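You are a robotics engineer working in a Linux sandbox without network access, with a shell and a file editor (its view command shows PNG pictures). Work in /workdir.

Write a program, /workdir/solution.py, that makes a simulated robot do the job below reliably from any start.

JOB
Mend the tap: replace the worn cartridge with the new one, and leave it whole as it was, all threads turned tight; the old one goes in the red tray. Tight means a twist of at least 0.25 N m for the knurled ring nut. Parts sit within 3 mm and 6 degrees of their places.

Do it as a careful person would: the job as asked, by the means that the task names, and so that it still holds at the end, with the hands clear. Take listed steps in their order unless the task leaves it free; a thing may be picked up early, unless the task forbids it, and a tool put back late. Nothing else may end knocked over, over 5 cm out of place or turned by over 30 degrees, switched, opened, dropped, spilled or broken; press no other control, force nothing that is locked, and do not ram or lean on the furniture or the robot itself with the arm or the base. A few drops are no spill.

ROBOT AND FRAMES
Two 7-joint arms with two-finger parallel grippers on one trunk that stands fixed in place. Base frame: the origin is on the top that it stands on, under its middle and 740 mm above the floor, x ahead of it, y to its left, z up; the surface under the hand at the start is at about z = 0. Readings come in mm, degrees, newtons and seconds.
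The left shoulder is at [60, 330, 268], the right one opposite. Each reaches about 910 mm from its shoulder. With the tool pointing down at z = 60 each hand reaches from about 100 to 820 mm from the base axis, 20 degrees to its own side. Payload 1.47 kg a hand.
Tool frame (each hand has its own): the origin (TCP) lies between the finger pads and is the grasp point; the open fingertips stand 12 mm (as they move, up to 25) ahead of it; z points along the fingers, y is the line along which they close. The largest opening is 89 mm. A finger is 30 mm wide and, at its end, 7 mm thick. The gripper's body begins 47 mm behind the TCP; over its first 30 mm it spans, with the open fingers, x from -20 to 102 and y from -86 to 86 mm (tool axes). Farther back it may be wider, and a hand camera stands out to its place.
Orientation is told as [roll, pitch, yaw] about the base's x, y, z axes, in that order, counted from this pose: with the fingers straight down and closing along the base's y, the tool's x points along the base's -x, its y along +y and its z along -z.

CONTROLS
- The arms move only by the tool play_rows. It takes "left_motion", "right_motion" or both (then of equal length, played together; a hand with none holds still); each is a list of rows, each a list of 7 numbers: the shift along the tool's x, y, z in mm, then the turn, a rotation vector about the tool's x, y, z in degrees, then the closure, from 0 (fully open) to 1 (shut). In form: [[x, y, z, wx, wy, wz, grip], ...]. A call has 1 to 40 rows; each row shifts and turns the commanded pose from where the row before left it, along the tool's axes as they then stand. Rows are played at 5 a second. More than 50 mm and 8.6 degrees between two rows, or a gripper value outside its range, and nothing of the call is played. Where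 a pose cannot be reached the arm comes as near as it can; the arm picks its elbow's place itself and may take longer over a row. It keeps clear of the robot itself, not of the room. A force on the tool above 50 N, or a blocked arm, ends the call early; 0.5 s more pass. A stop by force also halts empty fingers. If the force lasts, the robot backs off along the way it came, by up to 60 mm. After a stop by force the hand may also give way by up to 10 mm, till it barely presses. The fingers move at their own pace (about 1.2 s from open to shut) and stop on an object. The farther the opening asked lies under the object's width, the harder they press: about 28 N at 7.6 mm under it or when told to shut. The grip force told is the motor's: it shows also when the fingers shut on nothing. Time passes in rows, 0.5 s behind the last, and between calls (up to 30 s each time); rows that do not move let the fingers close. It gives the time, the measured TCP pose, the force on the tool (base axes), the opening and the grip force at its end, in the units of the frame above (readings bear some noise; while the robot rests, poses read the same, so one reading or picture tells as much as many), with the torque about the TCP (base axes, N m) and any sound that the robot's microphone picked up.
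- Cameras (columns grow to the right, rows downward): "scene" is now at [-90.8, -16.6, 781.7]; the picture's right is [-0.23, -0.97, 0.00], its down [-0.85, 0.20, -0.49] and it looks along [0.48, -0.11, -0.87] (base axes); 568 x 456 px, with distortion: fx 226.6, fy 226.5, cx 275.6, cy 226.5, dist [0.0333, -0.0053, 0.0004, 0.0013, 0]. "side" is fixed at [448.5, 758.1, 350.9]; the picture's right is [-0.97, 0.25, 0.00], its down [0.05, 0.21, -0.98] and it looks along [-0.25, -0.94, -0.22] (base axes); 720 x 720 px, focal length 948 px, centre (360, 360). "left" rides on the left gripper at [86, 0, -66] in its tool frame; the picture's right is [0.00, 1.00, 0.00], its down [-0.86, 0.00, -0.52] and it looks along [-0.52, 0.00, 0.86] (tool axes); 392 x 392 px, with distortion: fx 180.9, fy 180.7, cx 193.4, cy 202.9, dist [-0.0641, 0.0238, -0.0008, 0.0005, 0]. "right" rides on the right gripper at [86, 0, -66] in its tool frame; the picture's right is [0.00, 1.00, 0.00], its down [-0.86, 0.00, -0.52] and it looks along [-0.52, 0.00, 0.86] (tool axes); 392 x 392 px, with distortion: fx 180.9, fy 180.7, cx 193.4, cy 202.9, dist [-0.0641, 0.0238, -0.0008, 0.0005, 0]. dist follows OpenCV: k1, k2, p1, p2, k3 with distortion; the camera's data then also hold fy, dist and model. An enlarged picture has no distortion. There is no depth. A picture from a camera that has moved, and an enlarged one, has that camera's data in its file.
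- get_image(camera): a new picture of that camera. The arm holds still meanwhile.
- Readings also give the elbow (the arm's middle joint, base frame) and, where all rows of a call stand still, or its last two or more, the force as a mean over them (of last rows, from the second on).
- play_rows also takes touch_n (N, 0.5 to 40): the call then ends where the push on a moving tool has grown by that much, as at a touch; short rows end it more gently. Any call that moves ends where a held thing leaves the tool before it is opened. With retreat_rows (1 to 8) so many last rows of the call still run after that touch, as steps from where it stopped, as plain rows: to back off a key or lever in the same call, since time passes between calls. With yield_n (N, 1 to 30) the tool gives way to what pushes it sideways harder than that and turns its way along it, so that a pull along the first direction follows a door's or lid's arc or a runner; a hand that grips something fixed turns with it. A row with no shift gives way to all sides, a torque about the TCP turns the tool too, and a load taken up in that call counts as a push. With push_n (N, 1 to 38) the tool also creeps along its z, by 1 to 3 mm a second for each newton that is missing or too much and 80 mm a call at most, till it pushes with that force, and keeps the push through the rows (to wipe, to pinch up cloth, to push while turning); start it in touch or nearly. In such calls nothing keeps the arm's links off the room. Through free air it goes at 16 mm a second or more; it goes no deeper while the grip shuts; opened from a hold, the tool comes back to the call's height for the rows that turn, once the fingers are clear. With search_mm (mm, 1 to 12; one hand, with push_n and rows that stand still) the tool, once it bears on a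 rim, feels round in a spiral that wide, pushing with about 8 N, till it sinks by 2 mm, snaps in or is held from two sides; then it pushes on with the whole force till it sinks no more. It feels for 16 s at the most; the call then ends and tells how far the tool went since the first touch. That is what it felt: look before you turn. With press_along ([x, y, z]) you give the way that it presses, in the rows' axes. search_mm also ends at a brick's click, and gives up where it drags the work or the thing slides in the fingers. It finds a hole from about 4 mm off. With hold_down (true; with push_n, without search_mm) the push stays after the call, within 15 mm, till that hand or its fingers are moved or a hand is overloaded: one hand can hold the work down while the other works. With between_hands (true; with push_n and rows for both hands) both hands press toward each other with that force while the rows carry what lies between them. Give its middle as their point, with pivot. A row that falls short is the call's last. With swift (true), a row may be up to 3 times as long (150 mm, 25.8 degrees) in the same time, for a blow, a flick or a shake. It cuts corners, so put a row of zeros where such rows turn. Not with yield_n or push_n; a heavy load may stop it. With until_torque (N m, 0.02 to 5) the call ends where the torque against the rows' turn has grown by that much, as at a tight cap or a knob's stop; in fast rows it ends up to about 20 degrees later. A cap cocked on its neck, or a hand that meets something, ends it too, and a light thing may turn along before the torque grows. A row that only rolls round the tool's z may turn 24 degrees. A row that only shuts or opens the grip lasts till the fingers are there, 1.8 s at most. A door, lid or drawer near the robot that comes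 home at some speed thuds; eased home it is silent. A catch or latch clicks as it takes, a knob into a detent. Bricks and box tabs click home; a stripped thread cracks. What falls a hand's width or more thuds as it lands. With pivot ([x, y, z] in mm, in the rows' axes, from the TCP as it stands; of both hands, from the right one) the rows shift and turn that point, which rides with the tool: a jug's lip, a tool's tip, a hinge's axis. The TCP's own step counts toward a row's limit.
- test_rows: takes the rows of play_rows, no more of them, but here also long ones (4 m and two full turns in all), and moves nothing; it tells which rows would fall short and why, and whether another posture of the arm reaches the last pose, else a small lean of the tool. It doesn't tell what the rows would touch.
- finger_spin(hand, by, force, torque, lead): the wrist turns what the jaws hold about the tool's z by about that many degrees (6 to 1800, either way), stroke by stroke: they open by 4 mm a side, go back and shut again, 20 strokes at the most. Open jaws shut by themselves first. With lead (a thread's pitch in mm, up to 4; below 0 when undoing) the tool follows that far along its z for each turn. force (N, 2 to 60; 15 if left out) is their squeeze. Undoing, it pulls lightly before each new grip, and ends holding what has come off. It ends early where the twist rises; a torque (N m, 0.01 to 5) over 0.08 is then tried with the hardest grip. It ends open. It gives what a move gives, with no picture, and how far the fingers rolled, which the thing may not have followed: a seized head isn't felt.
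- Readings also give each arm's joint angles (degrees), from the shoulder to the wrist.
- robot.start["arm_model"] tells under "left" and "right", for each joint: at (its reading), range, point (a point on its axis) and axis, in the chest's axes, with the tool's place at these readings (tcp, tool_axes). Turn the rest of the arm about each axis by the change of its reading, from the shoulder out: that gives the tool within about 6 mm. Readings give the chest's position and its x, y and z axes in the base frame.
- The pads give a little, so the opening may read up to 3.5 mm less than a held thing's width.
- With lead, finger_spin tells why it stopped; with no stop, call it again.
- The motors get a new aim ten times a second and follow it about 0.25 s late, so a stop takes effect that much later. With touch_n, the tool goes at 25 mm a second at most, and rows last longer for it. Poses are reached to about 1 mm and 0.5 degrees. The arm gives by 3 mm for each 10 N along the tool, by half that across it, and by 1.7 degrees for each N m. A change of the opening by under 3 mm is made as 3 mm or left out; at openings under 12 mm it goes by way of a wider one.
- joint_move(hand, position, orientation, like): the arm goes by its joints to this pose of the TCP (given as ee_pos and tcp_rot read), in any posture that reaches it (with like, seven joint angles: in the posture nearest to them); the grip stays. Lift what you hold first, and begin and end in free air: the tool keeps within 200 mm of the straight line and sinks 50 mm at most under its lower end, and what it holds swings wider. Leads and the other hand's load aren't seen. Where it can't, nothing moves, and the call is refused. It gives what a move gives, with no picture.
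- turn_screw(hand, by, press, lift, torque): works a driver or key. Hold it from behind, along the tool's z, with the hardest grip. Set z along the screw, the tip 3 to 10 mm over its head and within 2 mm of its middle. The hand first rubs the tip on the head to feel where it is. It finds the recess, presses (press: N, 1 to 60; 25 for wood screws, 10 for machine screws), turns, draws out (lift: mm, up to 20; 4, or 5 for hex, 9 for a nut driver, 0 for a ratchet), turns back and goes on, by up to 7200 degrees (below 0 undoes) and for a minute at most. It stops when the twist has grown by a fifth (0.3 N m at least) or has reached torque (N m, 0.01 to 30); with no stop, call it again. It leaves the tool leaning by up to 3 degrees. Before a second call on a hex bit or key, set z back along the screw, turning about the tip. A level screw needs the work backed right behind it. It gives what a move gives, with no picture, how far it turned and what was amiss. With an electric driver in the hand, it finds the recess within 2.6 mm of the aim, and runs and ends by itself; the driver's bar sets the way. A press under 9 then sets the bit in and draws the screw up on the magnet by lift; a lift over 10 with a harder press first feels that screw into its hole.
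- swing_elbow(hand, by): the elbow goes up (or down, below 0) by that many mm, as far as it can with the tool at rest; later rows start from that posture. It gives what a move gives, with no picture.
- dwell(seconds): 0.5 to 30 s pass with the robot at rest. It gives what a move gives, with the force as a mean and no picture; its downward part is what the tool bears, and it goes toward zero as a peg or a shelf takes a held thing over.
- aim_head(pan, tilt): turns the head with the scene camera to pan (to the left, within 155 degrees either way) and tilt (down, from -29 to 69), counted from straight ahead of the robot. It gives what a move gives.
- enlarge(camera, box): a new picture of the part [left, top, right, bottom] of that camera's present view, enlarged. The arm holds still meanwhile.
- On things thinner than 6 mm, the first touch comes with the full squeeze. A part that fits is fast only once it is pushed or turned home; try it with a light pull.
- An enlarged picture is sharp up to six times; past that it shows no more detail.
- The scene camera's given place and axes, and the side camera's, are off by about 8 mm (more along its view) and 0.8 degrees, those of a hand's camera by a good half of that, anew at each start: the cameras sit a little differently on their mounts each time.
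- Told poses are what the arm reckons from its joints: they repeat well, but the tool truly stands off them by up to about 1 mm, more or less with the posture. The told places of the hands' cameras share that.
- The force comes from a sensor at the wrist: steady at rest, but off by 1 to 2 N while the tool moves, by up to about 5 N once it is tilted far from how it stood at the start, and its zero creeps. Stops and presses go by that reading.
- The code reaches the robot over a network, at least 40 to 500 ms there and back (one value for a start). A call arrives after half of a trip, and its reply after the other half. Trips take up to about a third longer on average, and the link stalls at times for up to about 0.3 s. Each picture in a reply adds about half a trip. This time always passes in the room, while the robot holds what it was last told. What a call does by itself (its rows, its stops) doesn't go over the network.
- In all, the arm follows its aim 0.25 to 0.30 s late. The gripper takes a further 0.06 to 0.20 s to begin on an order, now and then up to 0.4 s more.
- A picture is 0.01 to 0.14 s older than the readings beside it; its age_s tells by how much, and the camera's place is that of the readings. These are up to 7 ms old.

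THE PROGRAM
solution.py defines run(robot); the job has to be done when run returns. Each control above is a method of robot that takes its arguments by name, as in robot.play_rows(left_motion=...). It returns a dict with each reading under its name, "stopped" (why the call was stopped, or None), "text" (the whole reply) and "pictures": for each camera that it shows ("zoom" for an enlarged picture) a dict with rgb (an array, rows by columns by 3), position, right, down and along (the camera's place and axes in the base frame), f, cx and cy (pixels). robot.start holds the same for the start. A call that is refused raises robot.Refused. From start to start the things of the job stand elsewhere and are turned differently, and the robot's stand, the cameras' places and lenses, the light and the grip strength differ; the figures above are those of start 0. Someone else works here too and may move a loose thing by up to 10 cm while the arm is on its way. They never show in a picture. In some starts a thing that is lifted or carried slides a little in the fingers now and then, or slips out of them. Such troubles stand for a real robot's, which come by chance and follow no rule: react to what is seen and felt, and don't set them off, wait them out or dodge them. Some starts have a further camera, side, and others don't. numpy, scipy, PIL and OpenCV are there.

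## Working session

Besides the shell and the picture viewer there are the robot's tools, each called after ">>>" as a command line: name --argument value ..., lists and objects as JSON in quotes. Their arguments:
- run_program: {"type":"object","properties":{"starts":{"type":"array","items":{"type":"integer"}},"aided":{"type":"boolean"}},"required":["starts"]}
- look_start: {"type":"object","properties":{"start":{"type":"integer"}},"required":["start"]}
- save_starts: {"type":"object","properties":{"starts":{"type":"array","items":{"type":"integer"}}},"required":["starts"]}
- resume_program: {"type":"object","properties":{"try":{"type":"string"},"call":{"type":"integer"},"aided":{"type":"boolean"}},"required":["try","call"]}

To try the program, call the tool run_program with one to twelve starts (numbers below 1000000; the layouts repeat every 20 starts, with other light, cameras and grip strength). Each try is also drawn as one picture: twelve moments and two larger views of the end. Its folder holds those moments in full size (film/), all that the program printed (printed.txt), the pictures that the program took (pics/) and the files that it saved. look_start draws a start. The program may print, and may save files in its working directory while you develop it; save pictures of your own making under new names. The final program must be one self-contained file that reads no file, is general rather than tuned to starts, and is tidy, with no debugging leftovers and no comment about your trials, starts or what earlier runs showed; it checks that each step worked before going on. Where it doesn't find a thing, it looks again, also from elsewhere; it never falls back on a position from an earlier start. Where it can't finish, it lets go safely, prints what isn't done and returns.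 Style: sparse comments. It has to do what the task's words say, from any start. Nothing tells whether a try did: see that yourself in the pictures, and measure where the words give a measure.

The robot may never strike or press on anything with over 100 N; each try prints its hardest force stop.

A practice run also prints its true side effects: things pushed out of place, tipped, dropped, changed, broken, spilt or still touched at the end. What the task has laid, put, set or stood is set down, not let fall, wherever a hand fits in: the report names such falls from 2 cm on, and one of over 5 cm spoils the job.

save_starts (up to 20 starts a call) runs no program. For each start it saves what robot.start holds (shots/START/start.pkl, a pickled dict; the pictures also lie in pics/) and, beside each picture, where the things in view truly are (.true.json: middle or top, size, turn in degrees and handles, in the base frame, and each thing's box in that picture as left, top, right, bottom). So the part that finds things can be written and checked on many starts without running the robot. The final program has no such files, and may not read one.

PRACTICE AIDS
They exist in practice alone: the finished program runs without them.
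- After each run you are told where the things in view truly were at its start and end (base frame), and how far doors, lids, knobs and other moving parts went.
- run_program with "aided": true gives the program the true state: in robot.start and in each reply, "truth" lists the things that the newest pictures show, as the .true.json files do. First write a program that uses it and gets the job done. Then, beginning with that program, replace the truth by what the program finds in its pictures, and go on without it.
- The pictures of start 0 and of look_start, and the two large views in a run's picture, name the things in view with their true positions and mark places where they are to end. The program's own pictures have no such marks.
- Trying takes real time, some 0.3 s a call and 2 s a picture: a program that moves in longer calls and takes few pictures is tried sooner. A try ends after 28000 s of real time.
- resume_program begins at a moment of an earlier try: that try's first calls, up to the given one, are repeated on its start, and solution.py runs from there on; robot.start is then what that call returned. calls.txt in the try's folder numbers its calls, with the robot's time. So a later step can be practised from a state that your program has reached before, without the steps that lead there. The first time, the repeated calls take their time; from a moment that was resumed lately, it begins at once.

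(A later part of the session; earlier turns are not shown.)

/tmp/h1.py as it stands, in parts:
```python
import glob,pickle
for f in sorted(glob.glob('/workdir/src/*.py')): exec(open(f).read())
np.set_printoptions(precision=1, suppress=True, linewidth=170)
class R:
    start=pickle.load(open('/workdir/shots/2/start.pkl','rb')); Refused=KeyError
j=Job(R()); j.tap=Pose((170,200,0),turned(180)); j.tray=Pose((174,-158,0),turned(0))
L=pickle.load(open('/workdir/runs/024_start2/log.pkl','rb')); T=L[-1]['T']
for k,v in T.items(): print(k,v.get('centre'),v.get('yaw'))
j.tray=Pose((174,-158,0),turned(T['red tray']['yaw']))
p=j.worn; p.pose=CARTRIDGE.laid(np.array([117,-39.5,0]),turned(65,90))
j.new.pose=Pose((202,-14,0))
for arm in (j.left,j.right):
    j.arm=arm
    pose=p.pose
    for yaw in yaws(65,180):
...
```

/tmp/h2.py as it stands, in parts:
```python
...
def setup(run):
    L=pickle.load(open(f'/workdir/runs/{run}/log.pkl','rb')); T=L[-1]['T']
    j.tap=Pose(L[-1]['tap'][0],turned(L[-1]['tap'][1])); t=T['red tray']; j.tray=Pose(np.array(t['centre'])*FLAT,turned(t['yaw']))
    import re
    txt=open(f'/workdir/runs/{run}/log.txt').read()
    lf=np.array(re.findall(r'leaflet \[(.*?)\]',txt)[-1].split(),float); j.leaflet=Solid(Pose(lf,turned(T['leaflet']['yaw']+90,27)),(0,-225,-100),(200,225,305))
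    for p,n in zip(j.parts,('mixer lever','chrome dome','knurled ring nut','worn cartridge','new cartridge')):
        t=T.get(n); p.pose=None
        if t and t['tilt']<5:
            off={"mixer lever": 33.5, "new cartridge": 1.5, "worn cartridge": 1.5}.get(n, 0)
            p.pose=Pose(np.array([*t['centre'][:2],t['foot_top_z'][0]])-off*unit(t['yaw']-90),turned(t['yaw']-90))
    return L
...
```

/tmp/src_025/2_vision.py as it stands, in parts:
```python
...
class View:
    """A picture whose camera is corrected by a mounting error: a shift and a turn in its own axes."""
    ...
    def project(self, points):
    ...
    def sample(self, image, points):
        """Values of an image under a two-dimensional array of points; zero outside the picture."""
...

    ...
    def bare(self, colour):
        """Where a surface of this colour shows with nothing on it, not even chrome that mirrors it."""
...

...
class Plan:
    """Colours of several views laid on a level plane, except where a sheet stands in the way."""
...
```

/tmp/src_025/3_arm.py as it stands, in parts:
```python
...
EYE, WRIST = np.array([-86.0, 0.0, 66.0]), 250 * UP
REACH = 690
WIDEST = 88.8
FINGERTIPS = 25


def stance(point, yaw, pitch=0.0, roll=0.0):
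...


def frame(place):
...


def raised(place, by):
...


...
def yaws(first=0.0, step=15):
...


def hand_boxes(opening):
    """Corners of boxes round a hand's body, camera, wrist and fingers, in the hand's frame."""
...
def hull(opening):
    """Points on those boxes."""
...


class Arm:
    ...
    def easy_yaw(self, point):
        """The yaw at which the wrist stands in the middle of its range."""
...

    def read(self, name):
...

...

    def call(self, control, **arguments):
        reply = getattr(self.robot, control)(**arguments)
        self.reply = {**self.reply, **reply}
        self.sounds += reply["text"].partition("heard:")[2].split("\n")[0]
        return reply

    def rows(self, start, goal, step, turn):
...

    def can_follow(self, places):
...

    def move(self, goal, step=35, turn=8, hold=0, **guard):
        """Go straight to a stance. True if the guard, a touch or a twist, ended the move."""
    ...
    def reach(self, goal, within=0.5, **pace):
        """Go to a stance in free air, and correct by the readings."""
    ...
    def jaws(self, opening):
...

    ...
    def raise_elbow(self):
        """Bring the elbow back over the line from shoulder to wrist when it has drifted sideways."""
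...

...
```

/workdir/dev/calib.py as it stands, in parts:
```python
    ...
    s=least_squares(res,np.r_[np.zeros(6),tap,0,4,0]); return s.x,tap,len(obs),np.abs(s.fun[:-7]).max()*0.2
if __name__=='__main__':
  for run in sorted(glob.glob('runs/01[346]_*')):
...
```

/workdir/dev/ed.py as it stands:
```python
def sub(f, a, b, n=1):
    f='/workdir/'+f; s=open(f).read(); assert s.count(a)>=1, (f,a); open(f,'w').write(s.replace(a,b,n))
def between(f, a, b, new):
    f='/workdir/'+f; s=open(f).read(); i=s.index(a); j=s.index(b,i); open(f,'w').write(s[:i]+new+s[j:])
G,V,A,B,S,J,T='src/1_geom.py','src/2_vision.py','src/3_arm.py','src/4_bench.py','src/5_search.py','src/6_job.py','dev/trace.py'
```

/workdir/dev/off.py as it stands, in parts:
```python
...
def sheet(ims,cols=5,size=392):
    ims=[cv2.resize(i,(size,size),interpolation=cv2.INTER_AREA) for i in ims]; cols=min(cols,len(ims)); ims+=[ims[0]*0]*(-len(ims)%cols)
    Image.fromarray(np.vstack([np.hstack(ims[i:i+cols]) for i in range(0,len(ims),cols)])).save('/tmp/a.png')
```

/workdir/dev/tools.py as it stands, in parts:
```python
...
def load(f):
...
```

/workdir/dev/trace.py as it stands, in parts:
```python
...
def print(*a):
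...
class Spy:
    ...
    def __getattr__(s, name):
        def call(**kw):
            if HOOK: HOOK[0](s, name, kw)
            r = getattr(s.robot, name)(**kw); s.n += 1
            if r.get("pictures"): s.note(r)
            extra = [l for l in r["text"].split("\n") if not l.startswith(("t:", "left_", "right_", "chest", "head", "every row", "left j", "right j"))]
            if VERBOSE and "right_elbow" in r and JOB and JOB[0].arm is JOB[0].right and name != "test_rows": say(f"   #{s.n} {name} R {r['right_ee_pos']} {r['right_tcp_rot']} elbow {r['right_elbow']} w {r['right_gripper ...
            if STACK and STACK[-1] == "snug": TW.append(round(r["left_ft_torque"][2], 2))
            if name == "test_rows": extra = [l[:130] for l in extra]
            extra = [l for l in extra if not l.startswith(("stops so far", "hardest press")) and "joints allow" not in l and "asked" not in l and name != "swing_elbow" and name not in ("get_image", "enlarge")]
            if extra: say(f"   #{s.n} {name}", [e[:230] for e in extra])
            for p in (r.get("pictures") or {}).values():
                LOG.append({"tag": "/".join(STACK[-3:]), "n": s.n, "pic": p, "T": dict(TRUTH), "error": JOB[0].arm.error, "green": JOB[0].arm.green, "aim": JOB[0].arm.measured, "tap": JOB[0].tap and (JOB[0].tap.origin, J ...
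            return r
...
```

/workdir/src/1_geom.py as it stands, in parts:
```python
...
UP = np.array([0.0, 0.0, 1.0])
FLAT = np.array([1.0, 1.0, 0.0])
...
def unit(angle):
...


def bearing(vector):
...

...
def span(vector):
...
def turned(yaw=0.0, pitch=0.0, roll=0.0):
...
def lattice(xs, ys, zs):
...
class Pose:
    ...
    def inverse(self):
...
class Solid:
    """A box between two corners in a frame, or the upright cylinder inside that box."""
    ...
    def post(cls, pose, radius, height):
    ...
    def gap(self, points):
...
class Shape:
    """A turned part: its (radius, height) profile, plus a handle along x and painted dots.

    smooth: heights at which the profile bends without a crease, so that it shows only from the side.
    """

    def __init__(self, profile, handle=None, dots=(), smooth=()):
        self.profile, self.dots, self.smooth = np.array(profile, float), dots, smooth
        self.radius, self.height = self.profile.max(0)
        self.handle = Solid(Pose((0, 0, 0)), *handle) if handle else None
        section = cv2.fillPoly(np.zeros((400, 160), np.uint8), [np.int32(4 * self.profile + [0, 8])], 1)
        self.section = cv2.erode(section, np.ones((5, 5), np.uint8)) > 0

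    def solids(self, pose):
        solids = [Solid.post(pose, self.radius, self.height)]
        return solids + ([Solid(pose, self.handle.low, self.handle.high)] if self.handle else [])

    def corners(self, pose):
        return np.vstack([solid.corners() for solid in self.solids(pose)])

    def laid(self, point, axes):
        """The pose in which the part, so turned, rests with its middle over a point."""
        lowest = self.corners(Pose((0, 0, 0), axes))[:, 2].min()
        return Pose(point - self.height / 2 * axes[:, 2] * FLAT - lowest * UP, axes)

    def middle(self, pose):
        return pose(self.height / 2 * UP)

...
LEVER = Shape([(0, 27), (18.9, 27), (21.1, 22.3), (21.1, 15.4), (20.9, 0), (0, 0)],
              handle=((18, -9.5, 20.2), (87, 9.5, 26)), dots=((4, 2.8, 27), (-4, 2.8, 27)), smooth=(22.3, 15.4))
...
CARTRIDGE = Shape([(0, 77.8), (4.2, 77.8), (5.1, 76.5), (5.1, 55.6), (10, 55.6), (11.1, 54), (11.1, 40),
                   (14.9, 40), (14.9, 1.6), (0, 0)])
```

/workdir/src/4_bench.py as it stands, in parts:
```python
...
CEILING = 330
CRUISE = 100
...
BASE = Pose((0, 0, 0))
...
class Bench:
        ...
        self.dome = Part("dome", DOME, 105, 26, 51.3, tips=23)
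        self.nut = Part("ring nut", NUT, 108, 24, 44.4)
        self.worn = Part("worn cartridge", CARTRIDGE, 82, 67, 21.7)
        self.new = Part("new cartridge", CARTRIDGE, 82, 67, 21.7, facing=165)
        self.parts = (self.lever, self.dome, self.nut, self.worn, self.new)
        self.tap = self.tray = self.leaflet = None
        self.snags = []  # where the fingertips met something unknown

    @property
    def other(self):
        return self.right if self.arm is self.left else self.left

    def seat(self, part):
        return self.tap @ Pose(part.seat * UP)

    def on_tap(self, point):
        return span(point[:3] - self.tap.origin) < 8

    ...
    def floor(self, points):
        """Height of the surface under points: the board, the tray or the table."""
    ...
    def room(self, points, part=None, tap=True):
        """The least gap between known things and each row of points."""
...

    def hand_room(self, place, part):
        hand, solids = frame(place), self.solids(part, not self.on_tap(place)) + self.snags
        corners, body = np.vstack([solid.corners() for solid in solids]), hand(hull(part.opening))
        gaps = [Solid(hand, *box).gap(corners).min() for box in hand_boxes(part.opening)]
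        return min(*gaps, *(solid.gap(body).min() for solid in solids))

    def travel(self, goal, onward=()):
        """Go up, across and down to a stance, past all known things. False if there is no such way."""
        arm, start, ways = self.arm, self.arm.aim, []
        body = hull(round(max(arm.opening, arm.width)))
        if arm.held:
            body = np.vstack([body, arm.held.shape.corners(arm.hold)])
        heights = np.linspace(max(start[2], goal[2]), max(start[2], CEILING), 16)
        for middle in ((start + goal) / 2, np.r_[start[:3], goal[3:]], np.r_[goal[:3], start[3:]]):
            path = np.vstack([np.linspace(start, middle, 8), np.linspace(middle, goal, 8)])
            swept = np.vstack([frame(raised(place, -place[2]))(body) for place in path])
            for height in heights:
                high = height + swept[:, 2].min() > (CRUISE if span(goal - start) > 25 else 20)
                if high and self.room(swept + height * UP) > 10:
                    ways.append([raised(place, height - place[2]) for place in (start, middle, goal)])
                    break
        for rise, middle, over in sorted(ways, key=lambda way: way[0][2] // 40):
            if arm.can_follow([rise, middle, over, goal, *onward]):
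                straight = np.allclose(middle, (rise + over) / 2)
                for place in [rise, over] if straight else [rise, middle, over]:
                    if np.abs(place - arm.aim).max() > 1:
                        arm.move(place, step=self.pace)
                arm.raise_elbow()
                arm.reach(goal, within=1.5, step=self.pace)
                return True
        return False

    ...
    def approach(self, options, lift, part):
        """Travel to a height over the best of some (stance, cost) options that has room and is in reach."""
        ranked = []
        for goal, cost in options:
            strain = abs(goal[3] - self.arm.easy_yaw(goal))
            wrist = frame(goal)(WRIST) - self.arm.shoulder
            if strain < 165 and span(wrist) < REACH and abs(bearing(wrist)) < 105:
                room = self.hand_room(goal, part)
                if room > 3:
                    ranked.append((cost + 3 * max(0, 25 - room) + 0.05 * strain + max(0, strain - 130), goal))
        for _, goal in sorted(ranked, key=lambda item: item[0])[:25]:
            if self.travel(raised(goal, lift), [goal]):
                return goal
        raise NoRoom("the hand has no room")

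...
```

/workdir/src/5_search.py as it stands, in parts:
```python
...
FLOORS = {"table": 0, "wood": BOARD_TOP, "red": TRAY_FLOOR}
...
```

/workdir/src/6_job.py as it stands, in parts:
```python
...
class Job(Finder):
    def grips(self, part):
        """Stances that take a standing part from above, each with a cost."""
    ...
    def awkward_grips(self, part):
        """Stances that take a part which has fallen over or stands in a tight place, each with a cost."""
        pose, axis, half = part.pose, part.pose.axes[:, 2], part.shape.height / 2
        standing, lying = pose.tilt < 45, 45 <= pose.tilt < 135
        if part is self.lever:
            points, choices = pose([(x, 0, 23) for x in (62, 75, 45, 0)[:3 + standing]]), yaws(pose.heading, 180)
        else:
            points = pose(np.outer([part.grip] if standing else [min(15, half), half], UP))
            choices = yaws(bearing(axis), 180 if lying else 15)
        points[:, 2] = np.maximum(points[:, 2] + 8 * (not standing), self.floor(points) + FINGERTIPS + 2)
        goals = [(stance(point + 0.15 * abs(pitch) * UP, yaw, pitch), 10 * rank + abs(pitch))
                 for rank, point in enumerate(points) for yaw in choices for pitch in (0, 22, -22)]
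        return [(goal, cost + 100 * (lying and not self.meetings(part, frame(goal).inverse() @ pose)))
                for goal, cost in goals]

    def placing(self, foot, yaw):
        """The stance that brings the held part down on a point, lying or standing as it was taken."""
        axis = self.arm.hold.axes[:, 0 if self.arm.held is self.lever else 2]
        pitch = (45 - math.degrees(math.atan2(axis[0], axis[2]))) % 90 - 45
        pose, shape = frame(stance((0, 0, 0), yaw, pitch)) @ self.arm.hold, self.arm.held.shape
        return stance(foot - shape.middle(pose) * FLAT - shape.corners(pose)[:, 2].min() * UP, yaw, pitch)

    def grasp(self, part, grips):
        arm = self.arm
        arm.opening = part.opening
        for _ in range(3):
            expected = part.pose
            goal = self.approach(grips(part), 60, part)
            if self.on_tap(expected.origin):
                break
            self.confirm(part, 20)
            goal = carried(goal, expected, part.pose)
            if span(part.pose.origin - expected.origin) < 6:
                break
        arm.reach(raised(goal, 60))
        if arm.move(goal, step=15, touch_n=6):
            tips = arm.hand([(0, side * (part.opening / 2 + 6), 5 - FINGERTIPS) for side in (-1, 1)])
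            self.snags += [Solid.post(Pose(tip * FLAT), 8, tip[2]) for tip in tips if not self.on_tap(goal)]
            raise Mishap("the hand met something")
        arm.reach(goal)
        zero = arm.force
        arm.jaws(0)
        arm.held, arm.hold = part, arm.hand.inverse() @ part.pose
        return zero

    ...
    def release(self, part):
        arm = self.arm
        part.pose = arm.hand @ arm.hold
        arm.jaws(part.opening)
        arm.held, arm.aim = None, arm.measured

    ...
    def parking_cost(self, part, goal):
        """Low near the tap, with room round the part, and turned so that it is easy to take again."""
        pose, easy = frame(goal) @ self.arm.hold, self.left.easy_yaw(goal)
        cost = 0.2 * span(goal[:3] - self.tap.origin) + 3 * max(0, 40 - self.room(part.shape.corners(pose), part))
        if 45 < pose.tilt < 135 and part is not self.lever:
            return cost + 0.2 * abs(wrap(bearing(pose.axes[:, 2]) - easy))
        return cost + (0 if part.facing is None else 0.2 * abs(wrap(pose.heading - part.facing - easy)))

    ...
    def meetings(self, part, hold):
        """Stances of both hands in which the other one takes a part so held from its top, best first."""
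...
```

```bash
cd /workdir && rm -rf /tmp/src_028 && cp -r src /tmp/src_028 && cat > /tmp/e7.py <<'EOF'
exec(open('/workdir/dev/ed.py').read())
between(G,'''    smooth: heights at which''','''        section = cv2''','''    smooth: heights at which the profile bends without a crease, so that it shows only from the side.
    """

    def __init__(self, profile, handle=None, dots=(), smooth=()):
        self.profile, self.dots, self.smooth = np.array(profile, float), dots, smooth
        self.radius, self.height = self.profile.max(0)
        self.handle = Solid(Pose((0, 0, 0)), *handle) if handle else None
        self.skin = np.vstack([r * unit(np.arange(0, 360, 30)) + h * UP for r, h in profile if r > 0])
        if handle:
            (x0, y0, z0), (x1, y1, z1) = handle
            self.skin = np.vstack([self.skin, lattice(np.linspace(x0, x1, 5), (y0, y1), (z0, z1))])
''')
between(G,'''    def solids(self, pose):''','''    def middle(self, pose)''','''    def solids(self, pose):
        tiers = ((15, 40), (11, 56), (5, 78)) if self is CARTRIDGE else ((self.radius, self.height),)
        solids = [Solid.post(pose, *tier) for tier in tiers]
        return solids + ([Solid(pose, self.handle.low, self.handle.high)] if self.handle else [])

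    def laid(self, point, axes):
        """The pose in which the part, so turned, rests with its middle over a point."""
        return Pose(point - self.height / 2 * axes[:, 2] * FLAT - (self.skin @ axes[2]).min() * UP, axes)

''')
import re
for f in (B,S,J):
    s=open('/workdir/'+f).read()
    s=s.replace('arm.held.shape.corners(arm.hold)','arm.hold(arm.held.shape.skin)').replace('part.shape.corners(pose)','pose(part.shape.skin)').replace('shape.corners(pose)','pose(shape.skin)')
    open('/workdir/'+f,'w').write(s)
between(B,'''    def hand_room(self, place, part):''','''    def travel''','''    def opening(self, place, part):
        """How wide the jaws must stand at a stance to clear the part."""
        if self.arm.held:
            return round(min(self.arm.width + SLACK, WIDEST))
        x, y, z = (frame(place).inverse() @ (part.pose or BASE))(part.shape.skin).T
        between = (abs(x) < 20) & (z > -FINGERTIPS - 3)
        return round(min(2 * abs(y[between]).max() + SLACK, WIDEST) if between.any() else self.arm.opening)

    def hand_room(self, place, part):
        hand, solids = frame(place), self.solids(part, not self.on_tap(place)) + self.snags
        opening, corners = self.opening(place, part), np.vstack([solid.corners() for solid in solids])
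        gaps = [Solid(hand, *box).gap(corners).min() for box in hand_boxes(opening)]
        return min(*gaps, *(solid.gap(hand(hull(opening))).min() for solid in solids))

''')
sub(B,'''            if self.travel(raised(goal, lift), [goal]):
''','''            if not self.arm.held:
                self.arm.opening = self.opening(goal, part)
            if self.travel(raised(goal, lift), [goal]):
''')
sub(A,'FINGERTIPS = 25\n','FINGERTIPS = 25\nSLACK = 13\n')
EOF
python3 /tmp/e7.py; grep -n "corners" src/[456]*.py; grep -n "\.opening" src/*.py
```

```text
src/4_bench.py:98:        opening, corners = self.opening(place, part), np.vstack([solid.corners() for solid in solids])
src/4_bench.py:99:        gaps = [Solid(hand, *box).gap(corners).min() for box in hand_boxes(opening)]
src/5_search.py:36:        corners, middle = pose(part.shape.skin), part.shape.middle(pose)
src/5_search.py:39:        rests = -5 < (corners[:, 2] - self.floor(corners)).min() < 12
src/5_search.py:40:        free = self.room(corners, part) > -8 and self.room(middle[None], part) > 0
src/5_search.py:43:        colour = min(FLOORS, key=lambda name: abs(FLOORS[name] - corners[:, 2].min()))
src/3_arm.py:62:        self.opening, self.sounds = min(self.width, WIDEST), ""
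src/3_arm.py:108:                 1 - self.opening / WIDEST] for move in moves]
src/3_arm.py:125:                if "left the tool" in reply["stopped"] and self.opening > 0:
src/3_arm.py:146:        self.opening = min(opening, WIDEST)
src/4_bench.py:29:        self.facing, self.tips, self.opening, self.pose = facing, tips, width + 19, None
src/4_bench.py:94:        return round(min(2 * abs(y[between]).max() + SLACK, WIDEST) if between.any() else self.arm.opening)
src/4_bench.py:98:        opening, corners = self.opening(place, part), np.vstack([solid.corners() for solid in solids])
src/4_bench.py:105:        body = hull(round(max(arm.opening, arm.width)))
src/4_bench.py:144:                self.arm.opening = self.opening(goal, part)
src/4_bench.py:182:        self.right.opening = 0
src/6_job.py:49:        arm.opening = part.opening
src/6_job.py:61:            tips = arm.hand([(0, side * (part.opening / 2 + 6), 5 - FINGERTIPS) for side in (-1, 1)])
src/6_job.py:176:        arm.jaws(part.opening)
src/6_job.py:286:        arm.jaws(part.opening)
src/6_job.py:326:            gap = min(Solid(BASE, *box).gap(taker(hull(part.opening))).min() for box in hand_boxes(part.width))
src/6_job.py:346:        self.arm, taker.opening = taker, part.opening
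src/6_job.py:353:            taker.jaws(part.opening)
```

```bash
cd /workdir && cat > /tmp/e8.py <<'EOF'
exec(open('/workdir/dev/ed.py').read())
sub(S,'''        corners, middle = pose(part.shape.skin), part.shape.middle(pose)
''','''        skin, middle = pose(part.shape.skin), part.shape.middle(pose)
''')
sub(S,'(corners[:, 2] - self.floor(corners))','(skin[:, 2] - self.floor(skin))')
sub(S,'self.room(corners, part)','self.room(skin, part)')
sub(S,'corners[:, 2].min()','skin[:, 2].min()')
sub(A,'''    def call(self, control''','''    def solids(self):
        forearm = np.linspace(self.hand(WRIST), self.read("elbow"), 5)
        return ([Solid(self.hand, *box) for box in hand_boxes(self.width)]
                + [Solid.post(Pose(point - 45 * UP), 45, 90) for point in forearm])

    def call(self, control''')
between(B,'''    def travel(self, goal, onward=()):''','''    @property
    def pace''','''    def ways(self, goal):
        """Ways to a stance past all known things, best first: where to rise to, a midway stance, where to sink from."""
        arm, start = self.arm, self.arm.aim
        body = hull(round(max(arm.opening, arm.width)))
        if arm.held:
            body = np.vstack([body, arm.hold(arm.held.shape.skin)])
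        solids = self.solids() + [solid for solid in self.other.solids() if solid.gap(frame(start)(body)).min() > 10]
        for lowest in sorted({start[2], goal[2]}, reverse=True):
            ways = []
            for middle in ((start + goal) / 2, np.r_[start[:3], goal[3:]], np.r_[goal[:3], start[3:]]):
                path = np.vstack([np.linspace(start, middle, 8), np.linspace(middle, goal, 8)])
                swept = np.vstack([frame(raised(place, -place[2]))(body) for place in path])
                for height in np.linspace(lowest, max(lowest, CEILING), 16):
                    high = height + swept[:, 2].min() > (CRUISE if span(goal - start) > 25 else 20)
                    if high and all(solid.gap(swept + height * UP).min() > 10 for solid in solids):
                        ways.append([raised(place, height - place[2]) for place in (start, middle, goal)])
                        break
            yield from sorted(ways, key=lambda way: way[0][2] // 40)

    def travel(self, goal, onward=()):
        """Go up, across and down to a stance. False if there is no way that the arm can follow."""
        arm = self.arm
        for rise, middle, over in self.ways(goal):
            if arm.can_follow([rise, middle, over, goal, *onward]):
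                straight = np.allclose(middle, (rise + over) / 2)
                for place in [rise, over] if straight else [rise, middle, over]:
                    if np.abs(place - arm.aim).max() > 1:
                        arm.move(place, step=self.pace)
                arm.raise_elbow()
                arm.reach(goal, within=1.5, step=self.pace)
                return True
        return False

''')
between(J,'''        pose, axis, half = part.pose''','''    def placing''','''        pose, half, along = part.pose, part.shape.height / 2, bearing(part.pose.axes[:, 2])
        standing, lying = pose.tilt < 45, 45 <= pose.tilt < 135
        if part is self.lever:
            spots = [(62, 0, 23), (75, 0, 23), (45, 0, 23), (0, 0, part.grip if standing else half)]
            choices = [(spot, yaws(pose.heading, 180)) for spot in spots]
        elif lying:
            heights = (15, 30, 66) if part.shape is CARTRIDGE else (half,)
            choices = [(height * UP, yaws(along, 180)) for height in heights] + [(half * UP, yaws(along + 90, 180))]
        else:
            choices = [((part.grip if standing else half) * UP, yaws())]
        options = []
        for rank, (spot, turns) in enumerate(choices):
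            point = pose(spot) + 8 * (not standing) * UP
            point[2] = max(point[2], self.floor(point) + FINGERTIPS + 2)
            for yaw, pitch in itertools.product(turns, (0, 22, -22)):
                goal = stance(point + 0.15 * abs(pitch) * UP, yaw, pitch)
                stuck = len(choices) > 1 and not standing and not self.meetings(part, frame(goal).inverse() @ pose)
                options.append((goal, 10 * rank + abs(pitch) + 100 * stuck))
        return options

''')
sub(J,'''        arm.opening = part.opening
        for _ in range(3):''','''        for _ in range(3):''')
sub(J,'side * (part.opening / 2 + 6)','side * (arm.opening / 2 + 6)')
sub(J,'''        part.pose = arm.hand @ arm.hold
        arm.jaws(part.opening)
''','''        part.pose = arm.hand @ arm.hold
        arm.jaws(arm.width + SLACK if arm.width > 3 else part.opening)
''')
EOF
python3 /tmp/e8.py; cat > /tmp/h3.py <<'EOF'
exec(open('/tmp/h2.py').read())
def best(p,grips):
    out=[]
    for arm in (j.left,j.right):
        j.arm=arm; rows=[]
        for g,c in grips(p):
            st=g[3]-arm.easy_yaw(g); w=frame(g)(WRIST)-arm.shoulder
            if abs(st)<165 and span(w)<REACH and abs(bearing(w))<105: rows.append((round(j.hand_room(g,p),1),g,j.opening(g,p),c))
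        out.append(sorted(rows,key=lambda r:-r[0])[:3])
    return out
if __name__=='__main__':
  for run,n,pose in (('028_start8',0,LEVER.laid(np.array([224.6,59.6,0]),turned(184,7,270))),('028_start13',0,LEVER.laid(np.array([369.8,345.2,0]),turned(104,7,270))),
    ('028_start14',4,CARTRIDGE.laid(np.array([167.6,40,0]),turned(-148,90))),('028_start10',2,Pose((299.2,148.7,0)))):
    setup(run); p=j.parts[n]; p.pose=pose; print(run, round(pose.tilt), round(bearing(pose.axes[:,2])))
    for r in best(p,j.awkward_grips)[0]: print('  ',*r)
EOF
python3 /tmp/h3.py
```

```text
028_start8 90 -86
   27.5 [224.6  59.6  28.9   4.    0.    0. ] 40 130
   27.5 [224.6  59.6  28.9 184.    0.    0. ] 40 130
   27.4 [224.6  59.6  32.2   4.   22.    0. ] 40 152
028_start13 90 -166
   13.8 [342.6 415.1  30.3 104.   22.    0. ] 19 32
   13.8 [342.6 415.1  30.3 284.  -22.    0. ] 19 32
   11.8 [345.7 402.6  30.3 104.   22.    0. ] 19 22
028_start14 90 -148
   -2.0 [187.9  52.7  30.3 212.   22.    0. ] 43 22
   -3.0 [187.9  52.7  27.   32.    0.    0. ] 43 0
   -3.0 [187.9  52.7  27.  212.    0.    0. ] 43 0
028_start10 0 0
   -2.0 [299.2 148.7  30.3  30.   22.    0. ] 57 22
   -2.0 [299.2 148.7  30.3 120.  -22.    0. ] 57 22
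   -2.0 [299.2 148.7  30.3 135.  -22.    0. ] 56 22
```

```bash
cd /workdir && cat > /tmp/s1.py <<'EOF'
exec(open('/tmp/h2.py').read())
from PIL import Image
L=setup('028_start6'); j.dome.pose=None
R=[r for r in L if r['kind']=='get_image' and r['n']>297]
cells=Plan([],0).points; floor=j.floor(cells); cells=cells+floor[...,None]*UP
c=np.array([303,-71,0]); i,k=[int((c[0]+100)/4),int((c[1]+700)/4)]; unclear=np.ones(floor.shape,bool); ims=[];ims2=[]
for r in R:
    v=View(r['pic'],r['error'],r['green']); before=unclear.copy()
    for colour,h in FLOORS.items():
        seen=(v.sample(v.bare(colour),cells)>.5)&(span(cells-v.eye)<450); unclear&=~seen|(floor!=h)
    if (before^unclear)[i-8:i+8,k-8:k+8].sum()>3:
        u=np.int32(v.project(c+20*UP)); im=v.picture['rgb'].copy(); b=v.bare('table'); im[b]=im[b]//2
        ims.append(cv2.resize(cv2.getRectSubPix(im,(70,70),tuple(map(float,u))),(180,180))); ims2.append(cv2.resize(np.uint8(np.dstack([unclear[i-20:i+20,k-20:k+20]]*3))*255,(180,180),interpolation=0))
print(len(R),len(ims)); Image.fromarray(np.vstack([np.hstack(ims[:7]),np.hstack(ims2[:7])])).save('/tmp/a.png')
EOF
python3 /tmp/s1.py
```

```text
24 2
```

View /tmp/a.png

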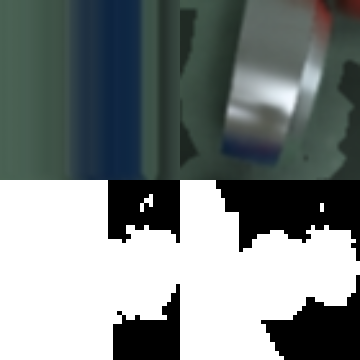

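```bash
cd /workdir && awk '/DROP dome/{f=1} f' runs/028_start6/log.txt | grep -v "stow\|identify" | grep -v "^        approach" | cut -c1-150 | sed -n '6,70p' | awk '{ $1=$1 };1' | cut -c1-110 | uniq -c -w 28
```

```text
      1 left_on_tap dome False [0.47] False {'name': 'chrome dome', 'centre': [303.0, -71.0, 26.0], 'size': [51.0, 51.
      1 approach dome [215.7 120. 200. 90. 0. 0. ] strain -37 room 25 q [ 55.3 -42.4 -1.6 157.1 -1.2 65.2 -35.6]
      1 approach dome [252. 68. 200. 120. 0. 0.] strain -6 room 62 q [ 55.6 -26.9 -1.6 147.2 -1.1 59.9 -5.4]
      1 approach dome [216. 56. 200. 120. 0. 0.] strain 0 room 52 q [ 59.3 -29.2 1. 149. 0.4 60. 0. ]
      1 approach dome [172. 80. 200. 120. 0. 0.] strain 6 room 27 q [ 59. -39. 6.4 155.1 4. 63.9 2.1]
      1 approach dome [260. 112. 200. 120. 0. 0.] strain -13 room 32 q [ 53.5 -33.7 -5.5 151.8 -3.6 61.9 -9.6]
      1 approach dome [180. 128. 200. 30. 0. 0.] strain -91 room 35 q [ 75.2 -51.1 -13.7 160.5 -11.8 70. -79.5]
      1 approach dome [264. 152. 200. 180. 0. 0.] strain 41 room 33 q [ 35.1 -40.1 5.8 155.6 3.8 64.2 37.5]
      1 approach dome [288. 212. 200. 150. 0. 0.] strain -3 room 32 q [ 33.1 -43.6 -4.9 157.7 -3.9 65.6 0.7]
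      1 approach dome [344. 160. 200. 150. 0. 0.] strain 1 room 77 q [ 30.2 -25.7 0.7 146.3 0.5 59.1 0.3]
      1 approach dome [356. 112. 200. 150. 0. 0.] strain 6 room 97 q [ 34.1 -17.9 2.4 139.9 0.8 58. 5.7]
      1 approach dome [116. 136. 200. 120. 0. 0.] strain 14 room 44 q [ 68.3 -59.8 5. 164.8 4.3 74.7 9.5]
      1 approach dome [124. 184. 200. 240. 0. 0.] strain 126 room 29 q [ 58.1 -73.6 6.3 168.8 6. 84.6 119.1]
      1 approach dome [188. 176. 290. 240. 0. 0.] strain 110 room 57 q [ 32.2 -59.4 10.8 149.3 9.2 89.6 97.4]
      1 approach dome [176. 220. 200. 150. 0. 0.] strain 13 room 46 q [ 29.6 -74.3 10.8 168.5 10.2 85.5 1.4]
      1 approach dome [232. 228. 200. 120. 0. 0.] strain -29 room 36 q [ 49.5 -61.7 -15.4 164.4 -14. 76.8 -14.7]
      1 approach dome [308. -12. 200. 120. 0. 0.] strain -6 room 98 q [ 46.6 -7.2 7.3 129.6 1.2 57.4 -6.8]
      1 approach dome [292. -56. 200. 120. 0. 0.] strain -1 room 100 q [ 44.6 -1.9 14.5 123.9 0.4 58. -1.2]
      1 approach dome [332. -92. 200. 120. 0. 0.] strain -3 room 120 q [ 39. 8. 19.1 112.4 -2.9 60.1 -0.8]
      1 approach dome [ 236. -148. 200. 120. 0. 0.] strain 10 room 109 q [ 51. 9.2 19.8 111.1 -3.5 60. 12.4]
      1 approach dome [536. 36. 290. 60. 0. 0.] strain -88 room 30 q [ 21.6 16.6 11.9 86.2 -3.1 77.6 -86.4]
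      1 approach dome [ 64. 508. 200. 270. 0. 0.] strain 1 room 74 q [-86.1 -66.5 -2.1 167. -2.1 79.8 3.5]
      1 approach dome [400. 52. 200. 90. 0. 0.] strain -51 room 75 q [ 6.7 -4.5 31.8 126. 3. 57.9 -53.1]
      1 approach dome [408. 492. 290. 210. 0. 0.] strain 5 room 28 q [-23.3 -18.2 -1.4 125.2 -0.3 73.2 5.6]
      1 approach dome [ 300. -212. 200. 90. 0. 0.] strain -24 room 127 q [ 31.7 31.8 44.8 88. -23.3 69.5 -9.9]
      1 left_on_tap dome False [0.48] False {'name': 'chrome dome', 'centre': [303.0, -71.0, 26.0], 'size': [51.0, 51.
      1 search RAISED GiveUp('the dome was not found') #536 t=754 at l [220.1 149.7 230.3 135.2 0.1 0. ] F=[ 0.1 -0.5 
      1 !! Stopped: the dome was not found. Not done: take the dome off, unscrew the ring nut, put the worn cartridge 
```

```bash
cd /workdir && cat > /tmp/s1.py <<'EOF'
exec(open('/tmp/h2.py').read())
from PIL import Image
L=setup('028_start6'); j.dome.pose=None
R=[r for r in L if r['kind']=='get_image' and r['n']>297]
ims=[]
for r in R[15:18]:
    v=View(r['pic'],r['error'],r['green']); im=v.picture['rgb'].copy(); b=v.bare('table'); im[b]=im[b]//2; ims.append(im); print(r['aim'],r['T']['chrome dome'])
Image.fromarray(np.hstack(ims)).save('/tmp/a.png')
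EOF
python3 /tmp/s1.py
```

```text
[307.6 -12.7 200.  119.9   0.1   0.1] {'name': 'chrome dome', 'centre': [303.0, -71.0, 26.0], 'size': [51.0, 51.0, 33.0], 'yaw': -72.0, 'tilt': 90, 'foot_top_z': [-9.0, 61.0]}
[291.3 -56.8 200.  120.    0.   -0.1] {'name': 'chrome dome', 'centre': [303.0, -71.0, 26.0], 'size': [51.0, 51.0, 33.0], 'yaw': -72.0, 'tilt': 90, 'foot_top_z': [-9.0, 61.0]}
[331.9 -91.8 200.5 119.8   0.    0. ] {'name': 'chrome dome', 'centre': [303.0, -71.0, 26.0], 'size': [51.0, 51.0, 33.0], 'yaw': -72.0, 'tilt': 90, 'foot_top_z': [-9.0, 61.0]}
```

View /tmp/a.png

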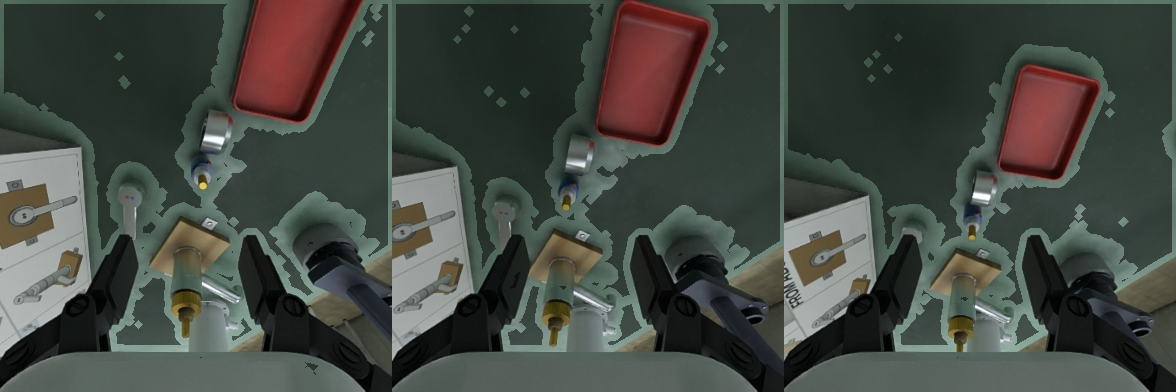

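```bash
cd /workdir && awk '/DROP dome/{f=1} f' runs/028_start6/log.txt | awk '/identify dome at \[357.7/{f=1} f' | cut -c1-170 | head -50
```

```text
      identify dome at [357.7 106.2   0. ] [[0.29, 0.38]] -> 0.24  
      approach dome [116. 136. 200. 120.   0.   0.] strain 14 room 44 q [ 68.3 -59.8   5.  164.8   4.3  74.7   9.5] 
        approach dome [113.8 150.5 200.   30.    0.    0. ] strain -77 room 43 q [ 87.2 -65.  -11.1 166.1 -10.5  78.7 -65.8] 
      identify dome at [113.8 150.5   0. ] [[0.17, 0.2]] -> 0.16  
      approach dome [124. 184. 200. 240.   0.   0.] strain 126 room 29 q [ 58.1 -73.6   6.3 168.8   6.   84.6 119.1] 
        approach dome [144.7 186.2 200.    0.    0.    0. ] strain -121 room 30 q [  72.8  -72.   -10.2  168.1   -9.9   83.5 -109.4] 
      identify dome at [144.7 186.2   0. ] [[0.29, 0.33]] -> 0.20  
      approach dome [188. 176. 290. 240.   0.   0.] strain 110 room 57 q [ 32.2 -59.4  10.8 149.3   9.2  89.6  97.4] 
        approach dome [194.6 189.1 290.   30.    0.    0. ] strain -104 room 50 q [ 63.6 -60.5 -10.  149.6  -8.6  90.4 -91.7] 
      identify dome at [194.6 189.1  15. ] [[0.26, 0.31]] -> 0.19  
      approach dome [176. 220. 200. 150.   0.   0.] strain 13 room 46 q [ 29.6 -74.3  10.8 168.5  10.2  85.5   1.4] 
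        approach dome [189.2 226.8 200.  270.    0.    0. ] strain 129 room 36 q [ 31.9 -71.6   5.5 168.3   5.1  83.  122.8] 
      identify dome at [189.2 226.8   4.4] [[0.19, 0.3]] -> 0.12  
      approach dome [232. 228. 200. 120.   0.   0.] strain -29 room 36 q [ 49.5 -61.7 -15.4 164.4 -14.   76.8 -14.7] 
        approach dome [230.5 230.7 200.  210.    0.    0. ] strain 60 room 29 q [ 23.5 -60.7   6.  165.    5.1  75.6  55. ] 
      identify dome at [230.5 230.7   3.7] [[0.37, 0.38]] -> 0.23  
      approach dome [308. -12. 200. 120.   0.   0.] strain -6 room 98 q [ 46.6  -7.2   7.3 129.6   1.2  57.4  -6.8] 
        approach dome [306.7 -28.6 200.  210.    0.    0. ] strain 85 room 98 q [ 41.5  -4.8  13.9 126.9   1.2  57.7  84.3] 
      identify dome at [306.7 -28.6   0. ] [[0.47, 0.5]] -> 0.40 (array([311.5, -68.3,  26.1]), 90, 17) TILTED [303.0, -71.0, 26.0] 90 yaw -72.0 z [-9.0, 61.0] 
      approach dome [292. -56. 200. 120.   0.   0.] strain -1 room 100 q [ 44.6  -1.9  14.5 123.9   0.4  58.   -1.2] 
        approach dome [298.9 -71.2 200.  210.    0.    0. ] strain 89 room 98 q [ 43.6   1.1  16.  120.5  -0.5  58.3  89.6] 
      identify dome at [298.9 -71.2   0. ] [[0.33, 0.32]] -> 0.26  
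      approach dome [332. -92. 200. 120.   0.   0.] strain -3 room 120 q [ 39.    8.   19.1 112.4  -2.9  60.1  -0.8] 
        approach dome [326.2 -98.4 200.  210.    0.    0. ] strain 88 room 103 q [ 44.4   8.   14.4 112.2  -2.2  59.9  89.6] 
      identify dome at [326.2 -98.4   0. ] [[0.56, 0.58]] -> 0.49 (array([303.3, -70.5,  26.1]), 90, -163) TILTED [303.0, -71.0, 26.0] 90 yaw -72.0 z [-9.0, 61.0] 
      approach dome [ 236. -148.  200.  120.    0.    0.] strain 10 room 109 q [ 51.    9.2  19.8 111.1  -3.5  60.   12.4] 
        approach dome [ 236.4 -159.8  200.    30.     0.     0. ] strain -80 room 74 q [ 43.8  12.4  28.4 107.9  -6.5  61.4 -75. ] 
      identify dome at [ 236.4 -159.8    4. ] [[0.31, 0.42]] -> 0.24  
      approach dome [536.  36. 290.  60.   0.   0.] strain -88 room 30 q [ 21.6  16.6  11.9  86.2  -3.1  77.6 -86.4] 
        approach dome [362.2  44.4 200.   90.    0.    0. ] strain -47 room 105 q [ 25.8  -8.9  16.8 131.1   3.3  57.3 -49.3] 
      identify dome at [562.2  44.4   0. ] [[0.33, 0.53]] -> 0.00  
      approach dome [ 64. 508. 200. 270.   0.   0.] strain 1 room 74 q [-86.1 -66.5  -2.1 167.   -2.1  79.8   3.5] 
      approach dome [400.  52. 200.  90.   0.   0.] strain -51 room 75 q [  6.7  -4.5  31.8 126.    3.   57.9 -53.1] 
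        approach dome [443.3 -51.4 200.  120.    0.    0. ] strain -15 room 82 q [ 15.6  17.6  32.9 102.4 -10.5  63.2  -8.1] 
      identify dome at [616.5  48.6   0. ] [[0.13, 0.24]] -> 0.00  
      approach dome [408. 492. 290. 210.   0.   0.] strain 5 room 28 q [-23.3 -18.2  -1.4 125.2  -0.3  73.2   5.6] 
      approach dome [ 300. -212.  200.   90.    0.    0.] strain -24 room 127 q [ 31.7  31.8  44.8  88.  -23.3  69.5  -9.9] 
        approach dome [220.1 149.8 230.  135.    0.    0. ] strain 3 room 137 q [ 32.7 -50.1  12.5 155.2  10.   74.3  -6.7] 
      left_on_tap dome False [0.48] False {'name': 'chrome dome', 'centre': [303.0, -71.0, 26.0], 'size': [51.0, 51.0, 33.0], 'yaw': -72.0, 'tilt': 90, 'foot_top_z': [-9.
    search RAISED GiveUp('the dome was not found') #536 t=754 at l [220.1 149.7 230.3 135.2   0.1   0. ] F=[ 0.1 -0.5 -0.7] w=70.0 [0.48]
!! Stopped: the dome was not found. Not done: take the dome off, unscrew the ring nut, put the worn cartridge in the tray, fit the new cartridge, tighten the ring nut, sn
```

```bash
cd /workdir && cat > /tmp/k7.py <<'EOF'
# collect identify cases: pictures, point, and the truth (centre) that best applies
exec(open('/tmp/h2.py').read())
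import re,os
NAMES = {"lever": "mixer lever", "dome": "chrome dome", "ring nut": "knurled ring nut", "worn cartridge": "worn cartridge", "new cartridge": "new cartridge"}
out=[]
for run in sorted(glob.glob('/workdir/runs/02[2-9]_*')+glob.glob('/workdir/runs/03*_*')):
    if not os.path.exists(run+'/log.pkl'): continue
    txt=open(run+'/log.txt').read()
    if 'identify' not in txt: continue
    L=pickle.load(open(run+'/log.pkl','rb'))
    pts=[(m[0],np.array(m[1].split(),float)) for m in re.findall(r'identify (.*?) at \[(.*?)\]',txt)]
    idx=[i for i,r in enumerate(L) if r['tag'].endswith('identify')]
    pairs=[]; k=0
    while k+1<len(idx):
        if idx[k+1]==idx[k]+1: pairs.append(idx[k]); k+=2
        else: k+=1
    if len(pairs)!=len(pts): print(run,'mismatch'); continue
    done=[]
    for i,(name,point) in zip(pairs,pts):
        if any(a==name and span(b-point)<18 for a,b in done): continue
        done.append((name,point)); T=L[i+1]['T']; t=T.get('red tray')
        later=[L[k]['T'].get(NAMES[name]) for k in range(i-1,min(i+4,len(L)))]
        others=[(n,T[m]) for n,m in NAMES.items() if m in T and n!=name]
        out.append(dict(run=run.split('/')[-1],i=i,name=name,point=point,views=[(r['pic'],r['error'],r['green']) for r in L[i:i+2]],truth=[t for t in later if t],tap=L[i]['tap'],tray=t,others=others))
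print(len(out)); pickle.dump(out,open('/tmp/cases.pkl','wb'))
for d in out:
    t=min(d['truth'],key=lambda t:span(np.array(t['centre'])-d['point']),default=None)
    if t and span(np.array(t['centre'])-d['point'])<45 and t['centre'][2]<60: print(d['run'][1:].replace('_start','/'),d['i'],d['name'][:4],t['tilt'],round(span(np.array(t['centre'])-d['point'])),end=' | ')
EOF
python3 /tmp/k7.py; ls -la /tmp/cases.pkl
```

```text
390
22/0 13 leve 0 28 | 22/0 20 new  0 12 | 22/0 25 dome 180 2 | 22/12 13 leve 180 32 | 22/12 26 new  0 11 | 23/0 17 leve 0 6 | 23/0 20 leve 0 27 | 23/0 31 new  90 24 | 23/0 38 new  0 14 | 23/0 43 dome 180 9 | 23/0 49 dome 0 9 | 23/0 53 ring 0 31 | 23/1 12 leve 0 24 | 23/1 20 new  90 22 | 23/1 49 dome 0 9 | 23/1 59 ring 0 4 | 24/0 26 new  0 11 | 24/0 38 ring 0 4 | 24/0 44 ring 0 5 | 24/1 15 dome 0 8 | 24/1 35 new  0 13 | 24/1 50 dome 0 7 | 24/1 60 leve 64 33 | 24/11 19 ring 6 19 | 24/11 34 new  0 13 | 24/11 56 dome 0 4 | 24/2 25 worn 90 13 | 24/7 16 leve 180 27 | 25/10 20 dome 0 8 | 25/13 13 leve 90 44 | 25/13 19 leve 90 7 | 25/13 22 leve 90 40 | 25/13 25 leve 90 44 | 25/13 205 leve 90 19 | 25/13 208 leve 90 20 | 25/14 91 ring 180 16 | 25/14 102 ring 0 1 | 25/14 141 new  73 23 | 25/14 148 new  90 2 | 25/14 164 new  90 30 | 25/14 171 new  0 3 | 25/14 192 ring 180 29 | 25/14 199 ring 0 0 | 25/2 78 leve 90 34 | 25/2 81 leve 90 6 | 25/3 35 dome 0 18 | 25/4 21 ring 0 19 | 25/4 79 new  90 18 | 25/4 85 new  0 2 | 25/4 123 dome 0 24 | 25/5 12 leve 0 36 | 25/5 51 ring 0 23 | 25/5 114 dome 180 22 | 25/5 120 dome 0 1 | 25/5 145 dome 0 30 | 25/5 154 leve 0 42 | 25/7 18 dome 0 0 | 25/7 50 leve 0 32 | 26/40 33 ring 180 20 | 26/40 39 ring 0 1 | 26/49 18 ring 0 33 | 26/49 23 ring 0 18 | 27/53 34 dome 0 8 | 27/59 34 dome 0 43 | 28/10 18 ring 0 6 | 28/13 25 leve 90 16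 | 28/14 51 ring 0 17 | 28/14 83 new  90 15 | 28/15 12 leve 0 38 | 28/15 39 new  82 40 | 28/15 42 new  82 16 | 28/15 48 new  90 2 | 28/2 33 leve 180 38 | 28/2 39 leve 0 33 | 28/2 60 dome 180 12 | 28/2 66 dome 0 1 | 28/2 87 ring 0 10 | 28/6 30 leve 90 39 | 28/6 33 leve 90 18 | 28/6 39 leve 5 26 | 28/6 100 dome 90 43 | 28/6 103 dome 90 4 | 28/6 106 dome 90 36 | 28/8 12 leve 90 43 | 28/8 15 leve 90 31 | 28/9 33 worn 71 44 | 28/9 39 worn 71 3 | 28/9 45 worn 71 43 | 28/9 48 worn 71 42 | -rw-r--r-- 1 agent agent 360389712 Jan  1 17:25 /tmp/cases.pkl
```

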